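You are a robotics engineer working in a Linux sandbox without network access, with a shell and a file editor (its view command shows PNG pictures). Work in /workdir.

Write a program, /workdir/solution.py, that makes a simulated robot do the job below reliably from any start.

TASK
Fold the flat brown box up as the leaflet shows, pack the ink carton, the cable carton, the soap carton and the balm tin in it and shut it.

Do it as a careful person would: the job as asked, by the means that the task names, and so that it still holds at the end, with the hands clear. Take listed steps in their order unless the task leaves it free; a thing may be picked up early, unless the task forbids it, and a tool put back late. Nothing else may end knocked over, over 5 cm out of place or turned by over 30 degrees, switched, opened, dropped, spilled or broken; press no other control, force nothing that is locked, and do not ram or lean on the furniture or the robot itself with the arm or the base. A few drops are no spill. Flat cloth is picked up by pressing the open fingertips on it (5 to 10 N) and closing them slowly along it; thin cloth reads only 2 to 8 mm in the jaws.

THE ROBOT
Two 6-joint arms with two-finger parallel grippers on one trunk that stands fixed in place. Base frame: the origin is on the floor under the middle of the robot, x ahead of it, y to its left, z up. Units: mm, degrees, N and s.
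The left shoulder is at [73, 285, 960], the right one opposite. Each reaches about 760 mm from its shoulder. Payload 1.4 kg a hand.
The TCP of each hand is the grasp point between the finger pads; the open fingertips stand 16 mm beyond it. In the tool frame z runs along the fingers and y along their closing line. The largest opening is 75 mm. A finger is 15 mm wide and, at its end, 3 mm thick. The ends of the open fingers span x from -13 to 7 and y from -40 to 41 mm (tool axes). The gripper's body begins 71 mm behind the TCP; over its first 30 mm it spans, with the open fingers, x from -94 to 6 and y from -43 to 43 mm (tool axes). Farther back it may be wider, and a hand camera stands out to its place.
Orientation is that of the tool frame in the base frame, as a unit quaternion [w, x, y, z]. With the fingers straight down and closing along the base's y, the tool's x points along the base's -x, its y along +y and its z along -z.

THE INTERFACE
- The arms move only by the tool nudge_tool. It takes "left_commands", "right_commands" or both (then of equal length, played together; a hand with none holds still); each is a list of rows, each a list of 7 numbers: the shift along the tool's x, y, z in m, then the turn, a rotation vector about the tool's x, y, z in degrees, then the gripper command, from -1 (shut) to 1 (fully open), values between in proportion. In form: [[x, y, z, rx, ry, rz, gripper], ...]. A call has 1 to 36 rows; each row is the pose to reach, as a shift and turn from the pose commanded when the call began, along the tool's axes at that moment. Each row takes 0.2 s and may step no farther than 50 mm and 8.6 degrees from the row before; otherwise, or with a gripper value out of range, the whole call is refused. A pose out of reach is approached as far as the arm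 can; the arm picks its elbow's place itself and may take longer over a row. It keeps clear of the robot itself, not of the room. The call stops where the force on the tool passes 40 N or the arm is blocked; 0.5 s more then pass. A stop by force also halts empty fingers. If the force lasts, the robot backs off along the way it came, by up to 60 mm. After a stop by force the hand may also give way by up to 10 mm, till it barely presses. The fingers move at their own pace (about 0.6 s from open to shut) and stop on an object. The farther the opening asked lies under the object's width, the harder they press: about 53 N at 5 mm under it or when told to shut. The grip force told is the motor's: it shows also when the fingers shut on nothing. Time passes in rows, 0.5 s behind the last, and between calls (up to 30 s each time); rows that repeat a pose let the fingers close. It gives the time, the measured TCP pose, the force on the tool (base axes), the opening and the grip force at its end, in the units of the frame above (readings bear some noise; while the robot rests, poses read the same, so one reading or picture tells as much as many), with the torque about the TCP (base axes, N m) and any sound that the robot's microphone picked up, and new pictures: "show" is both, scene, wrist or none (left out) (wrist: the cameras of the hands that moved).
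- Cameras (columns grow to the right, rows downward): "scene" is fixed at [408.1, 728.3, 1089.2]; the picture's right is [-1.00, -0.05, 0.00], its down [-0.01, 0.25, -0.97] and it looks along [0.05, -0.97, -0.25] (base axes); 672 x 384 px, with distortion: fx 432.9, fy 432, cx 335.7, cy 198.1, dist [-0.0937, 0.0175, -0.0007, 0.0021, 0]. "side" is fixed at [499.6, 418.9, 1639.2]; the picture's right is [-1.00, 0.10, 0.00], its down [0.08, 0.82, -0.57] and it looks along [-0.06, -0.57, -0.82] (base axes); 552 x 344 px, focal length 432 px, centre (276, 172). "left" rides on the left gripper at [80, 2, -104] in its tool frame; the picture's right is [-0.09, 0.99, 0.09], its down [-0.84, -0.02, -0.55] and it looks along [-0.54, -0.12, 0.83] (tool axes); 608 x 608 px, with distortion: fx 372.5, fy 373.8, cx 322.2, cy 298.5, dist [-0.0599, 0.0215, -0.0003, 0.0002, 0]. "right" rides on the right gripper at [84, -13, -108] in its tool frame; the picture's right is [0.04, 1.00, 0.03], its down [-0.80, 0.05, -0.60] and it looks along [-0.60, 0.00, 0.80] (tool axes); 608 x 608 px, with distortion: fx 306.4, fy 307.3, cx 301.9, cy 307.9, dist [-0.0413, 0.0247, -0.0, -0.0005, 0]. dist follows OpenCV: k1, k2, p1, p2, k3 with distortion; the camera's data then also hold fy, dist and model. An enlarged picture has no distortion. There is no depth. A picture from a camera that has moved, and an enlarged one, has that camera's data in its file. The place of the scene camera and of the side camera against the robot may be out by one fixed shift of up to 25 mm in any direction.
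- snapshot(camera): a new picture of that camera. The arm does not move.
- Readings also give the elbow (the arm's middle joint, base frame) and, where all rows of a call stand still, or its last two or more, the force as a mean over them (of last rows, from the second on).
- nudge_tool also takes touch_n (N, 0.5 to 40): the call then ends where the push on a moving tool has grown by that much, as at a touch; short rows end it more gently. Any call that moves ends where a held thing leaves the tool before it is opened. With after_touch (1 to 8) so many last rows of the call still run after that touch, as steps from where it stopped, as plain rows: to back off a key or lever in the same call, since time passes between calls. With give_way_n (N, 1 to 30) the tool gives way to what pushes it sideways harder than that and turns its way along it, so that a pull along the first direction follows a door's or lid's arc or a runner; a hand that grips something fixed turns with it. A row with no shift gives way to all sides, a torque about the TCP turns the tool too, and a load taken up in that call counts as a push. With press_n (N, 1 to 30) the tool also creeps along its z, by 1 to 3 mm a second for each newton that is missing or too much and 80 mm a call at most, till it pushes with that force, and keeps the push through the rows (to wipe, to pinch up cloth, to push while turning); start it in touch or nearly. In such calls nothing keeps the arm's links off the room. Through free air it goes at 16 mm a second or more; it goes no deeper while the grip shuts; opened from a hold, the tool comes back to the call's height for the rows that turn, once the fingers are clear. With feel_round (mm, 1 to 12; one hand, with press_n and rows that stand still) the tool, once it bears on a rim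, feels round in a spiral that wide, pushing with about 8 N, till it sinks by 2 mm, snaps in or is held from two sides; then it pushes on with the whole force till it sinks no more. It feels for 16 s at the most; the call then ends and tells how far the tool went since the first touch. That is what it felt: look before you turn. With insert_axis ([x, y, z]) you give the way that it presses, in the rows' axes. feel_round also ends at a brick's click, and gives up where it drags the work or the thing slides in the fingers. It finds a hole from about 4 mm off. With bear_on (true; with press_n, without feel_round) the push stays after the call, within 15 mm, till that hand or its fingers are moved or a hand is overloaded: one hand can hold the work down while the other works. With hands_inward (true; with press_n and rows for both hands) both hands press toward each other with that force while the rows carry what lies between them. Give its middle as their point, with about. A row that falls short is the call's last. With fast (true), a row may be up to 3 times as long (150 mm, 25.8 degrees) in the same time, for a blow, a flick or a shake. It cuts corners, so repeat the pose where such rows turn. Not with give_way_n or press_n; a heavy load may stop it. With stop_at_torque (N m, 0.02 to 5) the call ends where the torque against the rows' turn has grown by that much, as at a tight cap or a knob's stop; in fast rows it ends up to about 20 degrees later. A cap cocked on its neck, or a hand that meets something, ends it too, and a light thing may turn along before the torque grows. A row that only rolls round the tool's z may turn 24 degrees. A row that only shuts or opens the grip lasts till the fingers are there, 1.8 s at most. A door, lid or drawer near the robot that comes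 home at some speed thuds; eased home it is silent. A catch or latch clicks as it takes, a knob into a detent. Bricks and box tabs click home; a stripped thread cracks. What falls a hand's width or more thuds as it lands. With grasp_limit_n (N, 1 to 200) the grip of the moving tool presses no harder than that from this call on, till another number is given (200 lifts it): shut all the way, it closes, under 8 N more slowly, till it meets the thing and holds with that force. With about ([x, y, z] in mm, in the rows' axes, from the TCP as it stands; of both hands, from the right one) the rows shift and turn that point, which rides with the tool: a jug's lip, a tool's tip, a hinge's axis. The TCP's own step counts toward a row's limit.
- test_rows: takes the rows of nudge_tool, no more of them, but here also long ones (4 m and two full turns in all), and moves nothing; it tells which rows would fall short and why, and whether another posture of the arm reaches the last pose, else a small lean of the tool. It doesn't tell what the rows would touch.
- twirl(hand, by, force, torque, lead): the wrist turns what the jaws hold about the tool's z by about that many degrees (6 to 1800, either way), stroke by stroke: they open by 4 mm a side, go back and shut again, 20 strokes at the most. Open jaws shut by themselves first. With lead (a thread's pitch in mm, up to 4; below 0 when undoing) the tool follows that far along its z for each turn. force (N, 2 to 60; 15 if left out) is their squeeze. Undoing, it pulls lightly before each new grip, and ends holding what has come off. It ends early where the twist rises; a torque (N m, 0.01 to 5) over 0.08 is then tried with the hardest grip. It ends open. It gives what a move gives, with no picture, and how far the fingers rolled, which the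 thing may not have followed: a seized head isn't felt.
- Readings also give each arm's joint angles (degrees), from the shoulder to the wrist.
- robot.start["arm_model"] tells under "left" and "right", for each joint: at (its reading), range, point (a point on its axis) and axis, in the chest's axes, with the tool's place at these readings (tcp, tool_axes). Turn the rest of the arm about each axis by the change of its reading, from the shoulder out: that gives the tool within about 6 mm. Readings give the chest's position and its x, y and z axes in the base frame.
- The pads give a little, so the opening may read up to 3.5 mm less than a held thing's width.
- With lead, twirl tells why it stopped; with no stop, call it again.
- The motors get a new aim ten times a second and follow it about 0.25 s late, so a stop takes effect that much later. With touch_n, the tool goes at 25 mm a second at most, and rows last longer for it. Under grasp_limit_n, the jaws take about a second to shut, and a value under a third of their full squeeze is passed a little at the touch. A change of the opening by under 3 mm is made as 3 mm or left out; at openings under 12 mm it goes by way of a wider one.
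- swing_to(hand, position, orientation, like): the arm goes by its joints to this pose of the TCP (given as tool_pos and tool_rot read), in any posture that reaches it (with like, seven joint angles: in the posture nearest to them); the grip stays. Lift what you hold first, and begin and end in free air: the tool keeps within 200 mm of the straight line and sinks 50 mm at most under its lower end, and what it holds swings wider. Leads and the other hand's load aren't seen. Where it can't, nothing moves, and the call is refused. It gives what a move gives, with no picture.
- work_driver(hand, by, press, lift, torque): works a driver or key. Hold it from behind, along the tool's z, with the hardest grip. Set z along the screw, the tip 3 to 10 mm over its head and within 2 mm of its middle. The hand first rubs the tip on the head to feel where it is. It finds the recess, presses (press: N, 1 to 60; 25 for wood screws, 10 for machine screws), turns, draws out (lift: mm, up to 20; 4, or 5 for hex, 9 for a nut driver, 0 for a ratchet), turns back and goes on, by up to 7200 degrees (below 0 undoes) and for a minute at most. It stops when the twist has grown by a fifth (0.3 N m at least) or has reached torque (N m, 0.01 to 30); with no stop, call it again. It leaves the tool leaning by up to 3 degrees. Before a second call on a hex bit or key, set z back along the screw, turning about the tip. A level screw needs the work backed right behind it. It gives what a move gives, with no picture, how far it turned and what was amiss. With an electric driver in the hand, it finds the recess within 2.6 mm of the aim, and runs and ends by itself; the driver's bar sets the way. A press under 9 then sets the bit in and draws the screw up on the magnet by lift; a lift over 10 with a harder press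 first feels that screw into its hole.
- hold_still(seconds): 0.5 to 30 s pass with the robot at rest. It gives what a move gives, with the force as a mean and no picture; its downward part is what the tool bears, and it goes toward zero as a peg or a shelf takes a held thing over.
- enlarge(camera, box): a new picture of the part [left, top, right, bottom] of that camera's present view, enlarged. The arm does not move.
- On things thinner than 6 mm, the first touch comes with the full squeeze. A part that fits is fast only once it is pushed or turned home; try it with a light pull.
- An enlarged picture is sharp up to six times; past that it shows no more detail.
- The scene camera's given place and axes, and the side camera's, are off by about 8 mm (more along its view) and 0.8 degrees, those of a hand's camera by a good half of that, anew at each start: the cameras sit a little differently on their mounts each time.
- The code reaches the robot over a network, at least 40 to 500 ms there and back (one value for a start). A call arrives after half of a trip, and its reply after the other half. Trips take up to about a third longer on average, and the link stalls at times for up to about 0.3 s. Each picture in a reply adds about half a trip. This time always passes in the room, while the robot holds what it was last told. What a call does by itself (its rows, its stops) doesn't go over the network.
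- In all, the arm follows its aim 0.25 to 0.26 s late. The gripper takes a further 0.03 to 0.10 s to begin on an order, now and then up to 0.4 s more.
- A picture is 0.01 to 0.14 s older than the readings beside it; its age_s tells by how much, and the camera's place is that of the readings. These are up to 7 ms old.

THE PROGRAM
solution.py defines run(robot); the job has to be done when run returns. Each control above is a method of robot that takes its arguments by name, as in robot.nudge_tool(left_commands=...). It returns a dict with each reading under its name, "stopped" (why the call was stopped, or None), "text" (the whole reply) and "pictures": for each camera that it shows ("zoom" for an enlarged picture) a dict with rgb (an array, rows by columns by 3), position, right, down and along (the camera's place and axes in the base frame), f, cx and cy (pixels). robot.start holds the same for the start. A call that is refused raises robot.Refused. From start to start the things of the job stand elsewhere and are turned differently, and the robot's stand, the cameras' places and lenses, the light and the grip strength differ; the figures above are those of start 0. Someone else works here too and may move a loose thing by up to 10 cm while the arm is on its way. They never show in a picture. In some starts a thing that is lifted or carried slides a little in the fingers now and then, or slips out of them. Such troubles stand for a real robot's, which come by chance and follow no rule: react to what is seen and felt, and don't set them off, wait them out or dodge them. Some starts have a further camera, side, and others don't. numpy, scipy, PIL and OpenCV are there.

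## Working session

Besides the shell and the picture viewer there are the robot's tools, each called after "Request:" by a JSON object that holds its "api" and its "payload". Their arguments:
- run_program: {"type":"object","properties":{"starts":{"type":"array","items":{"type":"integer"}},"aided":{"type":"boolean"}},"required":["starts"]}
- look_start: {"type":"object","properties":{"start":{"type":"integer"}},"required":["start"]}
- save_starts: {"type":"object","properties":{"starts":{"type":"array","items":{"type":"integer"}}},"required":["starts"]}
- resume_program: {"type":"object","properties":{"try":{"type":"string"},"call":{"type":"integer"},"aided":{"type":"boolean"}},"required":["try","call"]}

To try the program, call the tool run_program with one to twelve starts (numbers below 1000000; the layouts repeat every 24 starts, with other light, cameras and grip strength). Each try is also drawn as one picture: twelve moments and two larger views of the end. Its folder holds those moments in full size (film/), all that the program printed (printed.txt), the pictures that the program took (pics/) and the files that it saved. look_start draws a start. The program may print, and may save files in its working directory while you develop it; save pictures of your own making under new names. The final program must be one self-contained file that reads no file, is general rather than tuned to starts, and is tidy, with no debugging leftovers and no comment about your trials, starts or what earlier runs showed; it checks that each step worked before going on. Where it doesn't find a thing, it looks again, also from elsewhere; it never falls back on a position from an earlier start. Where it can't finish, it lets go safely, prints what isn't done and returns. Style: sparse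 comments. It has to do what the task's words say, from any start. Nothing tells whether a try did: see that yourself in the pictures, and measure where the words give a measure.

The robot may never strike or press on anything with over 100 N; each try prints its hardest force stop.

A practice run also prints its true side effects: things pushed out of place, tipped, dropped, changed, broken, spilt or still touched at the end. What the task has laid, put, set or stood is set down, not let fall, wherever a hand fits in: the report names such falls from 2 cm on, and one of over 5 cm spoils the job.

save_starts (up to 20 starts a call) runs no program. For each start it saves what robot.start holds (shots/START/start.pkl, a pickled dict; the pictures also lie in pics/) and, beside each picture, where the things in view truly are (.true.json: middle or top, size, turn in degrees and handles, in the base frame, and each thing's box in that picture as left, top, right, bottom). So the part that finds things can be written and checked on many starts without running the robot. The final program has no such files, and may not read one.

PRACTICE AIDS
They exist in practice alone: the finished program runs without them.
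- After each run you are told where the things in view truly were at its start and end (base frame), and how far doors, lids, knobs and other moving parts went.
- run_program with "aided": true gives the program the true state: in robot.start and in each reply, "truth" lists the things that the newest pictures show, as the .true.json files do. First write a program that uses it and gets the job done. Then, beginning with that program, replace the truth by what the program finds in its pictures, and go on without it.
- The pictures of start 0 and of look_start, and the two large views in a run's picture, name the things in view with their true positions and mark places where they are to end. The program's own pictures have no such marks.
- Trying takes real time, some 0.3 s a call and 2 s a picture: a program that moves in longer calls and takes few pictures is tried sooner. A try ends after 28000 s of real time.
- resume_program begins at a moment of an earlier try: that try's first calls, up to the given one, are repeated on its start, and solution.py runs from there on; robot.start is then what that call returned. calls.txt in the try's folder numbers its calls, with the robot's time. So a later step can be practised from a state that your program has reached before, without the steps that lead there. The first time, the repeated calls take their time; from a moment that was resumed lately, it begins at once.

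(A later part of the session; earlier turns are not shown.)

```bash
cd /workdir && cat src/a_math.py src/b_arm.py
```

```text
"""Folds a flat mailer box, packs four small goods into it and shuts it."""
import functools
import itertools
import re

import cv2
import numpy as np
from scipy.ndimage import gaussian_filter1d, map_coordinates
from scipy.optimize import least_squares
from scipy.spatial.transform import Rotation


class Failed(Exception):
    """A step did not work and cannot be put right."""


class Missed(Failed):
    """A step did not work, and can be tried again."""


# ---------------------------------------------------------------- geometry

X, Y, Z = np.eye(3)
norm = np.linalg.norm


def vec(*values):
    return np.array(values, float)


def unit(v):
    return np.asarray(v, float) / norm(v)


def sin(degrees):
    return np.sin(np.radians(degrees))


def cos(degrees):
    return np.cos(np.radians(degrees))


def atan(y, x):
    return np.degrees(np.arctan2(y, x))


def wrap(degrees, period=360):
    return (degrees + period / 2) % period - period / 2


def turn(rotation_vector):
    return cv2.Rodrigues(np.radians(np.asarray(rotation_vector, float)))[0]


def turn_vector(R):
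    return np.degrees(Rotation.from_matrix(R).as_rotvec())


def aim(fingers, closing):
    """Tool axes with z along `fingers` and y as near to `closing` as can be."""
    z = unit(fingers)
    y = unit(closing - z * (z @ closing))
    return np.c_[np.cross(y, z), y, z]


def block(xs, ys, zs):
    return np.array(list(itertools.product(xs, ys, zs)), float)


# ---------------------------------------------------------------- arms

LOW = vec(-148, -88, 2, -88, 2, -118)
HIGH = vec(173, 118, 175, 88, 178, 118)
STIFFNESS = vec(320, 340, 340, 10, 10, 10)
STICTION = vec(0.08, 0.33, 0.2, 0.7, 0.45, 0.6)
PLAY = vec(0.14, 0.06, 0, 0, 0.04, 0.07)
TCP = vec(44, 0, 166.3)
TIP = vec(0, 0, 16)
OPEN = 75.0
PLATFORM_X, PLATFORM_Z = 160, 845


def links(side, q):
    """Origin and axes of each link; the last is the TCP's."""
    p, R = vec(60, -300 * side, 960), turn(Z * side * q[0])
    out = [(p, R)]
    for shift, angle in (((20, 0, 0), q[1]), ((0, 0, 264), q[2]), ((-60, 0, 245), q[3])):
        p, R = p + R @ shift, R @ turn(Y * angle)
        out.append((p, R))
    p, R = p + R[:, 2] * 74, R @ turn(X * side * (q[4] - 90))
    out.append((p, R))
    R = R @ turn(Z * side * q[5])
    return out + [(p + R @ TCP, R)]


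def solve(side, p, R):
    """Joint angles for a TCP pose, or None where it is too far."""
    wrist = p - R @ TCP - (60, -300 * side, 960)
    heading = atan(wrist[1], wrist[0])
    M = turn(-Z * heading) @ R
    lean = np.degrees(np.arcsin(np.clip(-M[1, 2], -1, 1)))
    pitch = atan(M[0, 2], M[2, 2]) % 360
    r, z = norm(wrist[:2]) - 20 - 74 * sin(pitch), wrist[2] - 74 * cos(pitch)
    fore = np.hypot(245, 60)
    c = (r * r + z * z - 264 ** 2 - fore ** 2) / (2 * 264 * fore)
    if abs(c) > 1:
        return None
    bend = np.degrees(np.arccos(c))
    shoulder = atan(r, z) - atan(fore * sin(bend), 264 + fore * cos(bend))
    elbow = bend + atan(60, 245)
    return vec(side * heading, shoulder, elbow, pitch - shoulder - elbow, 90 + side * lean,
               side * atan(M[1, 0], M[1, 1]))


def tip_jacobian(side, q):
    frames = links(side, q)
    tip = frames[5][0] + frames[5][1] @ TIP
    axes = [R[:, k] * s for (_, R), k, s in zip(frames, (2, 1, 1, 1, 0, 2), (side, 1, 1, 1, side, side))]
    points = [p for p, _ in frames[:5]] + [frames[4][0]]
    return np.cross(axes, tip - np.array(points)).T / 1000


class Pose:
    """Where the fingertips are to be, how wide open, and the force they are to push with."""

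    def __init__(self, p, R, gap=0.0, push=(0, 0, 0)):
        self.p, self.R, self.gap, self.push = vec(*p), R, gap, vec(*push)

    def but(self, shift=0, **changes):
        return Pose(**{**vars(self), "p": self.p + shift, **changes})

    def towards(self, other, t):
        return Pose(self.p + (other.p - self.p) * t, self.R @ turn(turn_vector(self.R.T @ other.R) * t),
                    self.gap + (other.gap - self.gap) * t, self.push + (other.push - self.push) * t)


def hand_parts(pose):
    """Fingers, body, motor and camera as convex sets of points."""
    g = pose.gap / 2
    finger = np.vstack([block((-6, 6), (g, g + 2.5), [0]), block((-50, 6), (g, g + 16), [-47]),
                        block((-95, 6), (g, g + 24), (-68, -78))])
    wide = max(42, g + 24)
    parts = [finger, finger * (1, -1, 1), block((-95, 6), (-wide, wide), (-78, -102)),
             block((-76, -12), (-32, 32), (-102, -215)), block((-12, 102), (-22, 22), (-115, -150))]
    return [pose.p + part @ pose.R.T for part in parts]


HAND = np.vstack(hand_parts(Pose(TIP, np.eye(3), 50)) + [block((-76, -12), (-32, 32), (-130, -160, -190))])


class Arm:
    def __init__(self, name, side):
        self.name, self.side = name, side
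        self.offsets, self.base, self.mount = np.zeros(6), np.zeros(3), np.zeros(6)
        self.lead, self.slack = np.zeros(6), np.zeros(6)
        self.gains = np.ones(3)
        self.q = self.goal = self.commanded = None

    def read(self, reply):
        w, x, y, z = reply[self.name + "_tool_rot"]
        self.reading = vec(*reply[self.name + "_tool_pos"]), Rotation.from_quat([x, y, z, w]).as_matrix()
        q = np.delete(reply[self.name + "_joint angles"], 2)
        finer = solve(self.side, *self.reading)
        if finer is not None and abs(finer - q).max() < 1:
            q = finer
        if self.q is not None:
            self.slack = np.clip(self.slack + self.q - q, -PLAY, PLAY)
        self.q = q
        self.gap = reply[self.name + "_finger_gap"]
        self.force = vec(*reply[self.name + "_wrist_force"])

    def pose_at(self, q, gap=0.0):
        p, R = links(self.side, q + self.offsets)[5]
        return Pose(p + R @ TIP + self.base, R, gap)

    @property
    def now(self):
        return self.pose_at(self.q + self.slack, self.gap)

    @property
    def load(self):
        """The force that the fingertips exert, from how far the joints trail their command."""
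        lag = solve(self.side, *self.commanded) - self.q - self.lead
        give = np.degrees(tip_jacobian(self.side, self.q) / STIFFNESS)
        return np.linalg.lstsq((give / (STICTION + 0.1)).T, lag / (STICTION + 0.1), rcond=None)[0]

    def joints(self, pose):
        q = solve(self.side, pose.p - pose.R @ TIP - self.base, pose.R)
        return None if q is None else q - self.offsets

    def margin(self, pose):
        """Room left to the nearest joint limit, to a stretched elbow and to the robot's platform."""
        q = self.joints(pose)
        if q is None:
            return -99
        p, R = links(self.side, q)[5]
        x, _, z = (p + HAND @ R.T).T
        return min((q - LOW).min(), (HIGH - q).min(), (q[2] - 22) / 2, np.maximum(x - PLATFORM_X, z - PLATFORM_Z).min())

    def between(self, a, b, t):
        """The pose at which each joint has turned that part of its way from a to b."""
        first, last = self.joints(a), self.joints(b)
        if first is None or last is None:
            raise Failed(f"the {self.name} hand cannot reach {np.round(b.p)}")
        return self.pose_at(first + t * (last - first), a.towards(b, t).gap)

    def stretch(self, pose, rise=0):
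        """`pose`, with the fingers pointed away from the shoulder as far as it takes to get there."""
        across = unit(np.cross(pose.p - (60, -300 * self.side, 0), Z))
        tilted = [pose.but(R=turn(across * pitch) @ pose.R) for pitch in range(0, 56, 5)]
        return max(tilted, key=lambda p: min(6, self.margin(p), self.margin(p.but(rise * Z))))

    def command_for(self, pose, before):
        """The TCP pose to ask for, so that the soft joints end at `pose` with its push."""
        q = self.joints(pose)
        self.lead = np.clip(self.lead + 1.5 * (q - self.joints(before)), -STICTION, STICTION)
        load = np.degrees(tip_jacobian(self.side, q).T @ pose.push / STIFFNESS)
        return links(self.side, np.clip(q + self.lead + load, LOW + 0.7, HIGH - 0.7))[5]

    def rows(self, poses):
        p0, R0 = self.commanded
        out = []
        for pose in poses:
            last, step = Pose(*self.commanded), Pose(*self.command_for(pose, self.goal))
            step = last.towards(step, 1 / max(1, norm(step.p - last.p) / 48, norm(turn_vector(last.R.T @ step.R)) / 8))
            self.commanded = p, R = step.p, step.R
            self.goal = pose
            grip = np.clip(pose.gap / OPEN * 2 - 1, -1, 1)
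            out.append([float(v) for v in (*R0.T @ (p - p0) / 1000, *turn_vector(R0.T @ R), grip)])
        return out

    def resync(self):
        self.commanded = self.reading
        self.goal = self.pose_at(self.q, self.goal.gap if self.goal else self.gap)
        self.lead = np.zeros(6)


class Body:
    """Both arms, moved through fingertip poses."""

    def __init__(self, robot):
        self.robot = robot
        self.arms = self.left, self.right = Arm("left", -1), Arm("right", 1)
        self.take(robot.start)
        for arm in self.arms:
            arm.resync()

    def take(self, reply):
        self.reply = reply
        for arm in self.arms:
            arm.read(reply)

    def move(self, paths, speed=150, ease=True, rest=0, carrying=False, **options):
        """Takes each arm through its poses in step."""
        paths = {arm: [path] if isinstance(path, Pose) else list(path) for arm, path in paths.items()}
        legs = max(map(len, paths.values()))
        paths = {arm: [arm.goal] + path + path[-1:] * (legs - len(path)) for arm, path in paths.items()}
        lengths = [max(self.row_count(path[i], path[i + 1], speed) for path in paths.values()) for i in range(legs)]
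        marks = np.r_[0, np.cumsum(lengths)]
        tail = [t for t in (0.9, 0.35, 0.08) if ease and t < marks[-1] - 0.2] + [0]
        ticks = np.linspace(0, marks[-1] - tail[0], int(np.ceil(marks[-1] - tail[0])) + 1)[1:]
        ticks = np.interp(np.r_[ticks, marks[-1] - vec(*tail[1:], *[0] * rest)], marks, range(legs + 1))
        rows = {}
        for arm, path in paths.items():
            rows[arm] = [path[i].towards(path[i + 1], t - i) for t in ticks for i in [min(int(t), legs - 1)]]
            if min(map(arm.margin, rows[arm])) < min(0.5, arm.margin(arm.goal) - 1):
                raise Failed(f"the {arm.name} hand cannot reach {np.round(min(rows[arm], key=arm.margin).p)}")
        self.play(rows, carrying, options)

    def play(self, rows, carrying, options):
        """Sends the rows. Card that gives way in the jaws stops a call, which slackens both arms; then both go on."""
        stops = 0
        while any(rows.values()):
            self.take(self.robot.nudge_tool(**{arm.name + "_commands": arm.rows(rows[arm][:36]) for arm in rows}, **options))
            stop = self.reply["stopped"] or "".join(re.findall(r"\w+ hand out of reach", self.reply["text"]))
            if not stop:
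                rows = {arm: poses[36:] for arm, poses in rows.items()}
                continue
            done, count, stops = int(re.search(r"\d+|$", stop)[0] or 1) - 1, max(map(len, rows.values())), stops + 1
            rows = {arm: rows.get(arm, [arm.goal] * count)[done:] for arm in self.arms}
            for arm in self.arms:
                if self.reply["stopped"] or arm.name in stop:
                    arm.resync()
            if carrying or stops > 4 or "left the tool" not in stop:
                raise Failed(stop)

    @staticmethod
    def row_count(a, b, speed):
        swing = norm(turn_vector(a.R.T @ b.R)) / min(6.5, 2 + speed / 20) + norm(b.push - a.push) / 3
        return max(norm(b.p - a.p) / (0.2 * speed), swing, abs(b.gap - a.gap) / min(25, 0.4 * speed), 1e-3)

    def settle(self, *arms, within=1.0):
        """Works off what friction has left between goal and pose."""
        for _ in range(3):
            late = [arm for arm in arms if norm(arm.now.p - arm.goal.p) > within]
            if not late:
                return
            for arm in late:
                error = arm.joints(arm.goal) - arm.q - arm.slack
                lag = np.clip(solve(arm.side, *arm.commanded) - arm.q, -STICTION, STICTION)
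                arm.commanded = links(arm.side, arm.q + lag)[5]
                arm.lead = np.clip(lag + 4 * error, -STICTION, STICTION)
            self.move({arm: arm.goal for arm in late})

    def insist(self, way, *arms, limit=12):
        """Pushes harder or less hard along `way` till the fingertips are at their goals."""
        for _ in range(5):
            short = {arm: (arm.goal.p - arm.now.p) @ way for arm in arms}
            if max(map(abs, short.values())) < 1.5:
                return True
            more = {arm: (0.17 + 0.4 * abs(way[2])) * short[arm] + 0.1 * (short[arm] - np.mean([*short.values()])) for arm in arms}
            if max(norm(arm.goal.push + more[arm] * way) for arm in arms) > limit:
                break
            self.move({arm: arm.goal.but(push=arm.goal.push + more[arm] * way) for arm in arms}, 40)
        return False

    def travel(self, goals, **options):
        """Goes to each goal by turning the joints evenly."""
        self.move({arm: [arm.between(arm.goal, goal, t / 8) for t in range(1, 9)] for arm, goal in goals.items()}, 200, **options)

    def other(self, arm):
        return self.arms[arm.side < 0]

    def look(self, *arms):
        return [View(self.robot.snapshot(camera=arm.name)["pictures"][arm.name], arm, self.other(arm)) for arm in arms]

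    def grip(self, arm, force):
        arm.goal = arm.goal.but(gap=0.0)
        self.move({arm: arm.goal}, grasp_limit_n=force)
        return arm.gap
```

```bash
cd /workdir && cat src/d_fold.py
```

```text
# ---------------------------------------------------------------- folding

ACROSS = aim(-Z, -X)
TABLE_GUESS = 740
FLEX = 6.0
REST = 0.57
# Fingertip x, distance from the middle, z, then heading, pitch and lean of the hand.
LOOKOUTS = [(300, 300, 950, 0, -10, 0), (410, 280, 930, 0, 0, 0), (430, 110, 870, -30, 0, 15),
            (330, 190, 870, -40, -30, 40), (280, 170, 950, 35, 0, 0), (290, 160, 910, 130, -35, -40),
            (420, 160, 860, 120, 20, 10), (340, 150, 880, 30, -10, 10)]
OVERVIEW = (330, 190, 900, -40, -30, 40)


def hand(side, heading=0, lean=0, pitch=0):
    """Fingers down and closing across the box; then the camera turned, and the top tipped, to the arm's side and the front."""
    return turn((pitch, lean * side, 0)) @ turn(Z * heading * side) @ ACROSS


class Flap:
    """Poses for working a panel with the outer finger of an open hand."""

    def __init__(self, box, arm, crease, out, width, R, lift):
        self.box, self.arm, self.crease, self.out, self.width, self.R = box, arm, vec(*crease, 0), out, width, R
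        self.lift, self.level = lift, 0

    def finger(self, x, z, inward=0, up=0, lean=8, gap=50):
        return self.box.at(self.crease + x * self.out + (z + self.level) * Z, turn(np.cross(Z, self.out) * lean) @ self.R,
                           gap, up * Z - inward * self.out, self.R.T @ self.out * gap / 2 - X * np.clip(40 * self.R[2, 0], -5, 5))

    def at_edge(self, a, along, lower=0, lean=8):
        return self.finger(self.width * cos(a), self.width * sin(a) - lower,
                           self.lift * (along * cos(a) + sin(a)), self.lift * (cos(a) - along * sin(a)), lean)

    def on_face(self, a, effort=1.2, inset=12):
        r, force = self.width - inset, effort * self.lift
        return self.finger(r * cos(a) + 1.5 * sin(a), r * sin(a) + 1.5 * (1 - cos(a)), force * sin(a), force * cos(a), 25)


class Folder:
    def __init__(self, body):
        self.body, self.move, self.other = body, body.move, body.other
        self.box, self.table, self.rounds = None, None, []

    def above(self, arm, pose):
        """A pose over `pose` from which the arm can travel."""
        rise, home = max(0, 900 - pose.p[2]), unit((60, -300 * arm.side, pose.p[2]) - pose.p)
        return max((pose.but(rise * Z + back * home, push=(0, 0, 0)) for back in (0, 30, 60, 90, -40)),
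                   key=lambda over: min(arm.margin(over), 5))

    def rise(self, *arms):
        low = {arm: self.above(arm, arm.goal) for arm in arms if arm.goal.p[2] < 855}
        if low:
            self.move(low)

    def look_from(self, lookouts, shift=0):
        views = []
        self.rise(*self.body.arms)
        for x, y, z, heading, pitch, lean in lookouts:
            self.body.travel({arm: Pose(vec(x, -y * arm.side, z) + shift, turn(Z * heading * arm.side) @ turn(-Y * pitch) @
                                        turn(X * lean * arm.side) @ aim(-Z, Y)) for arm in self.body.arms}, rest=1)
            views += self.body.look(*self.body.arms)
        return views

    def survey(self):
        """Finds the blank and calibrates both arms on it."""
        views, earlier = self.look_from(LOOKOUTS), self.rounds
        if self.box:
            guesses = [self.box]
        else:
            for arm in self.body.arms:
                balance(arm, [view for view in views if view.arm is arm], TABLE_GUESS)
            best, *others = guess_box(views, Box((0, 0, TABLE_GUESS)), range(-180, 180, 3))
            guesses = best, next(box for box in others if box.R[:, 0] @ best.R[:, 0] < 0)
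        fits = max((sight_blank(views, guess, (45, 28, 14, 7, 3)) for guess in guesses),
                   key=lambda fits: sum(fit.found.sum() for _, fit in fits))
        for radii in ((25, 12, 6, 3), (8, 4, 3), None):
            if len(fits) < 3:
                raise Failed("the flat box was not found")
            self.rounds = earlier + [[Sighting(*fit) for fit in fits]]
            self.box = calibrate(self.body.arms, self.rounds)
            for view in views:
                view.locate()
            fits = radii and sight_blank(views, self.box, radii)
        return views

    def locate(self, *creases):
        """Looks where the box lies now and how its panels stand; those of `creases` may be far from what is expected."""
        def fit(box):
            spread = Box((25, 25, 0, 0, 0, 10, *np.where(box.state[6:] == 0, 1, 8)))
            box = fit_box(views, box, spread, (30, 14, 7, 3))
            for name in creases * 2:
                box, spread[name] = scan_crease(views, box, name), 8
            return fit_box(views, box, spread, (10, 5, 3))

        views = self.look_from([OVERVIEW], np.clip(self.box.p - (400, 0, 0), (-30, -60, 0), (40, 60, 0)))
        box = fit(self.box)
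        for more in ([], LOOKOUTS[:2]):
            if box.support < 0.65:
                views += self.look_from(more)
                guess = guess_box(views, self.box, self.box.state[5] + np.arange(-48, 49, 4))[0]
                box = max(box, fit(guess), key=lambda box: box.support)
        if box.support < 0.45:
            raise Failed("the box was not found again")
        box.state[6:] *= abs(box.state[6:]) > 5
        self.box = box
        return views

    def retreat(self):
        """Stops pushing, lets go and lifts both hands."""
        self.move({arm: arm.now for arm in self.body.arms}, 80)
        self.move({arm: arm.goal.but(gap=min(OPEN, arm.gap + 20 * (arm.gap > 1))) for arm in self.body.arms}, rest=1)
        self.move({arm: arm.goal for arm in self.body.arms}, grasp_limit_n=200)
        self.rise(*self.body.arms)

    def attempt(self, step, *details, tries=4):
        for left in reversed(range(tries)):
            try:
                return step(*details)
            except Missed:
                if not left:
                    raise
                self.retreat()
                self.locate(("side", -1), ("side", 1), "front", "top", "back", "lid")

    def hop(self, goals, height=75, **options):
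        """Up, over and down to each goal."""
        paths = {}
        for arm, goal in goals.items():
            a, b = (pose.but(Z * max(0, self.box.p[2] + height - pose.p[2]), push=(0, 0, 0)) for pose in (arm.goal, goal))
            paths[arm] = [a, a.towards(b, 0.5).but(R=arm.between(a, b, 0.5).R), b, goal]
        self.move(paths, **options)

    def touch(self, arm, pose):
        """Sets the hand down on what lies at about `pose`; gives how much higher it was met."""
        for depth in (6, 10, 14):
            self.move({arm: pose.but(-depth * Z)}, 30)
            if arm.load[2] < -5:
                break
        return arm.now.p[2] - arm.load[2] / FLEX - pose.p[2]

    def pin(self, arm, x, y, R, force=22):
        pose = self.box.at((x * arm.side, y, CARD), R)
        self.hop({arm: pose.but(9 * Z)})
        self.move({arm: [pose, pose.but(push=-force * Z)]}, 40)

    def aside(self, arm):
        return self.box.at((190 * arm.side, 0, 90), turn(Y * 15 * arm.side) @ ACROSS)

    def drag(self, target):
        """Slides the blank towards `target` under the fingertips of both hands, set wide apart so that it turns with them."""
        box, table, swing = self.box, self.table, wrap(target.state[5] - self.box.state[5])
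        part = 1 / np.ceil(abs(swing) / 45 + 1e-6)
        steps = [box.towards(target, t) for t in np.linspace(0, part, 5)]
        card = cv2.erode(closed(table.fill(*box.outlines()), 8), disc(26))
        paths = {}
        for arm in self.body.arms:
            R, options = turn(X * 20 * arm.side) @ aim(-Z, Y), []
            wish = box.towards(target, part / 2)
            wish = wish.R.T @ (vec(420, wish.p[1] - 135 * arm.side, wish.p[2]) - wish.p)
            for spot in grid((-130, 131), (-160, 271), CARD, 10).reshape(-1, 3):
                points = np.array([step.p + step.R @ spot for step in steps])
                if card[table.index(points[0])] and table.inset(points).min() > 10:
                    options.append((norm(spot - wish), points))
            if not options:
                raise Failed("the flat box cannot be slid")
            points = min(options, key=lambda option: option[0])[1]
            R = max((arm.stretch(Pose(p, R), 80).R for p in points), key=lambda R: R[2, 2])
            pulls = [np.zeros(3)] + [3 * (b - a) / (norm(b - a) + 0.5) for a, b in zip(points, points[1:])]
            paths[arm] = [Pose(p - Z, R, 0, pull - 5 * Z) for p, pull in zip(points, pulls)]
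        self.rise(*paths)
        self.body.travel({arm: path[0].but(50 * Z, push=(0, 0, 0)) for arm, path in paths.items()})
        self.move({arm: path[0].but(8 * Z, push=(0, 0, 0)) for arm, path in paths.items()})
        self.move(paths, 60)
        self.move({arm: [arm.now, arm.now.but(50 * Z)] for arm in paths})
        self.box = steps[-1]
        self.locate()

    def prise(self, flap):
        """Lifts a flat panel by friction on its edge, till it stays off the table; the other hand is holding the card."""
        arm, holder, width = flap.arm, self.other(flap.arm), flap.width
        flap.level = max(-4, self.touch(arm, flap.finger(width + 8, 0)))
        self.move({arm: [flap.finger(width + 7, 0, 0, -4), flap.finger(width, 0, 3, -5), flap.finger(width, 0, 3.6 * flap.lift, -5)],
                   holder: holder.goal.but(push=holder.goal.push + 1.8 * flap.lift * self.box.R @ flap.out)}, 40)
        self.move({arm: [flap.at_edge(a, 3.6) for a in (10, 20, 35)]}, 60, rest=5)
        if norm(arm.now.p - arm.goal.p) > 25:
            raise Missed("the finger slipped off the card's edge")
        self.move({arm: [flap.at_edge(28, 0).but(push=(0, 0, 0)), flap.finger(width + 10, 0.3 * width)]}, 80)

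    def raise_up(self, flap):
        """Pushes a prised panel up till the finger lies against its face."""
        arm, width = flap.arm, flap.width
        low = max(2, 0.22 * width - 10)
        self.move({arm: flap.finger(width + 10, low, lean=10)}, 80)
        self.move({arm: [flap.finger(0.97 * width, low, 2.7 * flap.lift, lean=12), flap.at_edge(30, 2.1, 8, 16),
                         flap.at_edge(45, 1.2, 8, 22), flap.on_face(65)]}, 60, ease=False)

    def fold_side(self, arm):
        s = arm.side
        flap = Flap(self.box, arm, (96.5 * s, 0), X * s, 50, ACROSS, 3.3)
        self.hop({arm: flap.finger(flap.width + 9, 10)})
        self.pin(self.other(arm), 25, 0, hand(-s, lean=22))
        if self.box["side", s] < 10:
            self.prise(flap)
        self.raise_up(flap)
        self.move({arm: [flap.on_face(a) for a in np.linspace(85, 165, 4)]}, 60, rest=15)
        self.move({arm: [flap.on_face(110, 0), flap.on_face(80, 0), flap.on_face(60, 0, 0)]}, 80)
        self.box["side", s], self.box["ear", s, -1], self.box["ear", s, 1] = 88, -33, -33
        self.locate(("side", s))
        if self.box["side", s] < 80:
            raise Missed("a side does not stay up")

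    def on_ear(self, arm, end, angle, gap=0.0, z=30, box=None):
        s = arm.side
        out = vec(-s * sin(angle), end * cos(angle), 0)
        R = np.c_[-out, np.cross(Z, out), -Z] @ turn(-Y * 8)
        return (box or self.box).at(vec(96.5 * s, 63.3 * end, z) + 36 * out, R, gap, point=(-10, 0, 0))

    def pinch(self, arm, force, least=1, most=5):
        """Shuts the jaws on card of about the expected thickness."""
        if not least < self.body.grip(arm, force) < most:
            raise Missed("the jaws did not get the card")

    def fold_ear(self, arm, end):
        """One finger sweeps the ear in from where it is splayed; then the jaws turn it well past square."""
        s, pose = arm.side, functools.partial(self.on_ear, arm, end)
        top = max(a for a in range(120, 159, 2) if a == 120 or arm.margin(pose(a)) > 1)
        self.pin(self.other(arm), *((38, -20, hand(-s, 0, 19, 12)) if end > 0 else (25, 0, hand(-s, 10, 20, -12))), 15)
        self.hop({arm: pose(35, OPEN).but(self.box.R @ (31 * s, -15 * end, 6))})
        if arm.now.p[2] > arm.goal.p[2] + 6:
            raise Missed("a finger came down on the card's edge")
        self.move({arm: [pose(35, 32).but(self.box.R @ (11 * s, -4 * end, 6)), pose(35, 8)]}, 60)
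        self.pinch(arm, 25)
        self.move({arm: [pose(a) for a in np.linspace(35, top, 9)]}, rest=15)
        self.move({arm: [pose(a) for a in np.linspace(top, 90, 5)]})
        self.move({arm: [pose(90, 25), pose(90, 25, 70)]}, 80, grasp_limit_n=200)
        self.box["ear", s, end] = REST * top
        self.hop({arm: self.aside(arm)})
        self.locate()

    def tip_forward(self, arm):
        """Tips the tray forward by a back ear, so that the table folds the front wall up."""
        def pose(tip, down=0):
            return self.on_ear(arm, 1, 88, 0, 25, self.box.tipped(tip)).but(push=-down * Z)

        self.hop({arm: pose(0).but(gap=40), self.other(arm): self.aside(self.other(arm))})
        self.pinch(arm, 50)
        self.move({arm: [pose(tip, 4) for tip in (0, 18, 36, 55)]}, 60, rest=10)
        self.move({arm: [pose(tip) for tip in (36, 18, 0)]}, 60)
        self.move({arm: [pose(0).but(gap=25), pose(0).but(50 * Z, gap=25)]}, 80, grasp_limit_n=200)
        self.box["front"] = 28
        self.locate("front")
        if self.box["front"] < 17:
            raise Missed("the front wall does not stay off the table")

    def raise_front(self, arm):
        s = arm.side
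        flap = Flap(self.box, arm, (54 * s, -66.5), -Y, 104.4, hand(s, 90, 20), 2.4)
        _, y, z = self.box.spot("inner", 0, -174)
        self.hop({arm: flap.finger(-y - 58, z - 18, lean=20)}, 130)
        self.pin(self.other(arm), 45, 33, hand(-s, 70, 22), 26)
        self.move({arm: [flap.finger(-y - 73, z - 18, 3.5, lean=22), flap.at_edge(50, 1.2, 14, 25), flap.on_face(65)]}, 60, ease=False)
        over = [flap.finger(2 - 38 * sin(a), 52 + 38 * cos(a), max(1, 4.5 * cos(a)), -6 * sin(a), 25) for a in (25, 50, 80, 110)]
        self.move({arm: [flap.on_face(90), *over]}, 60, rest=10)
        self.move({arm: [flap.finger(-25, 70, lean=20), flap.finger(15, 85), flap.finger(50, 112)]}, 80)
        self.box = self.box.folded(front=48, top=54, inner=13)
        self.locate("front", "top")
        if self.box["front"] < 35 or self.box["top"] + self.box["inner"] < 45:
            raise Missed("the front wall did not bend over")

    def roll_front(self, arm):
        s = arm.side

        def pose(y, z, pitch, gap, forward, down):
            return self.box.at((54 * s, y, z), turn(X * pitch) @ hand(s, 90, 20), gap, (0, forward, -down), (4, s * gap / 2, 0))

        self.hop({arm: pose(-163, 55, 22, 50, 0, 0)}, 115)
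        self.pin(self.other(arm), 45, 33, hand(-s, 70, 22), 26)
        self.move({arm: [pose(-109, 48, 38, 50, 2.5, 1), pose(-78, 40, 42, 50, 3.5, 3), pose(-69, 40, 35, 46, 3.5, 5),
                         pose(-68, 40, 15, 43, 3, 6), pose(-68, 40, 0, 41, 3, 6), pose(-70, 34, -7, 39, 2, 5),
                         pose(-75, 27, -15, 35, 0, 2)]}, 60)
        self.move({arm: pose(-75, 27, -15, 16, 0, 0)}, 10, rest=3, grasp_limit_n=45)
        self.move({arm: [pose(-68, 22, 0, 12, 0, 0), pose(-68, 18, 0, 12, 0, 0)]}, 40)
        self.move({arm: [pose(-85, 22, 0, 60, 0, 0), pose(-85, 75, 0, 60, 0, 0)]}, grasp_limit_n=200)
        self.hop({self.other(arm): self.aside(self.other(arm))})
        top = self.box.at((10 * s, -62, 52), hand(s, 90, 5))
        self.move({arm: [top.but(20 * Z), top.but(8 * Z)]})
        self.move({arm: [top, top.but(push=-14 * Z), top, top.but(20 * Z)]}, 40)
        self.box = self.box.folded(front=90, top=90, inner=90)
        self.locate("front", "top", "inner")
        if self.box["front"] < 80:
            raise Missed("the front wall's tabs did not click home")

    @staticmethod
    def handle(box, arm, gap=0.0, z=30):
        return box.at((55 * arm.side, -63.1, z), hand(arm.side, 90, 40), gap)

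    def hold(self, arm):
        """Takes the box by its front wall."""
        self.hop({arm: self.handle(self.box, arm, 45)})
        return self.body.grip(arm, 40)

    def let_go(self, arm):
        self.move({arm: arm.goal.but(gap=40, push=(0, 0, 0))}, grasp_limit_n=200)
        self.hop({arm: self.handle(self.box, arm, 40, 75).but(150 * arm.side * self.box.R[:, 0])})

    def raise_lid(self, arm):
        s, holder = arm.side, self.other(arm)

        def under(box, force=2.2, out=0, depth=None):
            R, p = box.frames()["lid"]
            depth = 8 + 30 * max(R[2, 2], 0) if depth is None else depth
            return arm.stretch(Pose(p + R @ ((100 + out) * s, 185, -depth), self.box.R @ hand(s, 0, 52), 0, force * R[:, 2]))

        tipped = self.box.tipped(13)
        self.hop({arm: under(tipped, 0, 70, 0)})
        self.move({holder: self.handle(tipped, holder)}, 60)
        self.move({arm: [under(tipped, 0, 40, 25), under(tipped, 0)]}, 80)
        self.move({arm: under(self.box.folded(back=25)), holder: self.handle(self.box, holder).but(push=-8 * Z)}, 60)
        self.move({arm: [under(self.box.folded(back=a, lid=b)) for a, b in ((45, 10), (60, 15))]}, 80)
        self.move({arm: [under(self.box.folded(back=a, lid=b), 2.2, -15) for a, b in ((75, 22), (90, 30))]}, 80, rest=15)
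        self.move({arm: [under(self.box.folded(back=60, lid=15), 0), under(self.box.folded(back=50, lid=10), 0, 70)]}, 80)
        self.box = self.box.folded(back=44, lid=10)

    def on_wing(self, arm, angle, gap=0.0, back=0, y=88, z=132):
        """Jaws round a wing of the upright lid."""
        s = arm.side
        R = turn(-Z * s * angle) @ hand(s, 90, 33)
        return self.box.at(vec(92 * s, y, z) + 27 * vec(s * cos(angle), -sin(angle), 0), R, gap, point=back * Z)

    def stand_lid(self, arm):
        """Pulls the lid upright by a wing, and keeps hold of it."""
        _, y, z = self.box.spot("lid", 0, 224)
        self.hop({arm: self.on_wing(arm, 0, 75, 60, y - 12, z - 22)}, 130)
        self.move({arm: [self.on_wing(arm, 0, 75, 0, y - 12, z - 22), self.on_wing(arm, 0, 60, 0, 0.5 * y + 24, 0.3 * z + 86),
                         self.on_wing(arm, 8, 8)]}, 80)
        self.body.grip(arm, 50)

    def take_wing(self, arm):
        self.hop({arm: self.on_wing(arm, 0, 60, 60)}, 180)
        self.move({arm: [self.on_wing(arm, 0, 60), self.on_wing(arm, 8, 8)]}, 80)
        self.body.grip(arm, 50)

    def astride(self, arm, x, y, gap, force=0):
        """Jaws round the upright lid, from its side."""
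        return self.box.at((x * arm.side, y, 113), hand(arm.side, 90, 70), gap, -X * force * arm.side)

    def fold_wing(self, arm):
        """Turns the gripped wing in, then slides the jaws over wing and lid and presses them together."""
        holder = self.other(arm)
        self.move({arm: [self.on_wing(arm, a) for a in np.linspace(10, 106, 12)]}, rest=12)
        self.move({arm: [self.on_wing(arm, a) for a in np.linspace(106, 62, 5)]})
        self.move({arm: [self.on_wing(arm, 62, 30), self.on_wing(arm, 62, 30, 55)]}, 80)
        self.move({arm: [self.on_wing(arm, 25, 40, 75), self.astride(arm, 160, 83, 40).but(25 * Z), self.astride(arm, 135, 83, 40)]})
        path = [self.astride(arm, *step) for step in ((105, 83, 40), (85, 83, 40, 5), (69, 81, 34, 3), (69, 83, 17))]
        self.move({arm: path, holder: [holder.goal.but(push=-pose.push) for pose in path]}, 50)
        self.move({arm: self.astride(arm, 69, 84, 11)}, ease=False, rest=15)
        self.box["wing", arm.side] = 96

    def leave_wing(self, arm):
        self.move({arm: [self.astride(arm, x, y, 75) for x, y in ((69, 75), (92, 70), (150, 70), (170, 30))]}, 80)

    def on_flap(self, arm, angle, gap=0.0, back=14, y=88, z=170):
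        return self.box.at((40 * arm.side, y, z), turn(X * angle) @ hand(arm.side, 90, 20), gap, point=back * Z)

    def with_lid(self, pose, back, lid):
        """Where a pose on the upright lid goes as the two creases under it are folded."""
        (R0, p0), (R1, p1) = (self.box.folded(back=b, lid=a).frames()["lid"] for b, a in ((68, 22), (back, lid)))
        return pose.but(p=p1 + R1 @ R0.T @ (pose.p - p0), R=R1 @ R0.T @ pose.R)

    def fold_flap(self, arm):
        holder = self.other(arm)
        held = holder.goal

        def twist(*steps, **options):
            self.move({arm: [self.with_lid(self.on_flap(arm, angle), 68 - lean, 22) for angle, lean in steps],
                       holder: [self.with_lid(held, 68 - lean, 22) for _, lean in steps]}, **options)

        self.hop({arm: self.on_flap(arm, 8, 60, 60)}, 230)
        self.move({arm: [self.on_flap(arm, 5, 60), self.on_flap(arm, 10, 8)]}, 80)
        self.body.grip(arm, 50)
        twist((35, 5), (60, 12), (80, 18), (100, 22), rest=12)
        twist((78, 11), (56, 0))
        self.move({arm: [self.on_flap(arm, 56, 30), self.on_flap(arm, 56, 30, 60)]}, 80)
        self.box["flap"] = 58

    def on_ridge(self, arm, lid, flap, inward=0, down=2.5, back=89):
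        """Open jaws astride the lid's front edge: one fingertip on the lid, the other on the flap."""
        box = self.box.folded(back=back, lid=lid, flap=flap)
        rear, front = box.spot("lid", 0, 205, 0), box.spot("flap", 0, 265, 0)
        _, y, z = rear - front
        return box.at((rear + front) / 2, turn(X * atan(z, y)) @ hand(arm.side, 90, 30), np.hypot(y, z), (0, inward, -down), 5 * X)

    def on_lid(self, arm, lid, down):
        spot = self.box.folded(back=90, lid=lid).spot("lid", 0, 205, 0)
        return self.box.at(spot, turn(-X * 6) @ hand(arm.side, 90, 30), 50, -down * Z, (5, -25 * arm.side, 0))

    def lower_lid(self, arm):
        """Leads the lid down by its clinched wing, till the other hand can keep it there."""
        presser = self.other(arm)
        held = arm.goal
        ridge = self.on_ridge(presser, 50, 60)
        over = ridge.but(50 * Z, push=(0, 0, 0))
        self.move({presser: over.but(self.box.R @ (120 * presser.side, 30, 40))})
        self.move({arm: [self.with_lid(held, *step) for step in ((78, 28), (85, 38), (87, 51))]}, 60)
        self.move({presser: over})
        self.move({presser: ridge}, 60)
        self.move({arm: [self.with_lid(self.astride(arm, *step), 87, 51) for step in
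                         ((69, 78, 26), (76, 72, 46), (92, 70, 58), (140, 70, 58))]}, 60, grasp_limit_n=200)

    def shut(self, arm):
        stop = self.other(arm)
        behind = self.box.at((0, 74, 36), hand(stop.side, 90, 45, -10), point=5 * X)
        inward = self.box.R[:, 1]
        self.move({arm: self.on_ridge(arm, 62, 66, 1), stop: behind.but(self.box.R @ (140 * stop.side, 25, 50))}, 80)
        self.move({stop: [behind.but(25 * inward), behind]}, 80)
        self.move({arm: self.on_ridge(arm, 63, 106, 3.5), stop: behind.but(push=-3 * inward)}, 40)
        self.body.insist(inward, arm, stop)
        force = arm.goal.push @ inward
        self.move({arm: self.on_ridge(arm, 71, 106, force)}, 40)
        self.move({arm: self.on_ridge(arm, 77, 106, force)}, 40)
        self.move({arm: [self.on_ridge(arm, 77, 102, 1), self.on_lid(arm, 78, 3)], stop: behind}, 40)
        self.move({arm: self.on_lid(arm, 90, 3)}, 40)
        self.body.insist(Z, arm)
        self.move({arm: arm.goal, stop: behind.but(20 * inward)}, rest=20)
        self.move({arm: self.on_lid(arm, 90, 0).but(20 * Z)}, 40)
        self.box = self.box.folded(back=88, lid=92, flap=88)
```

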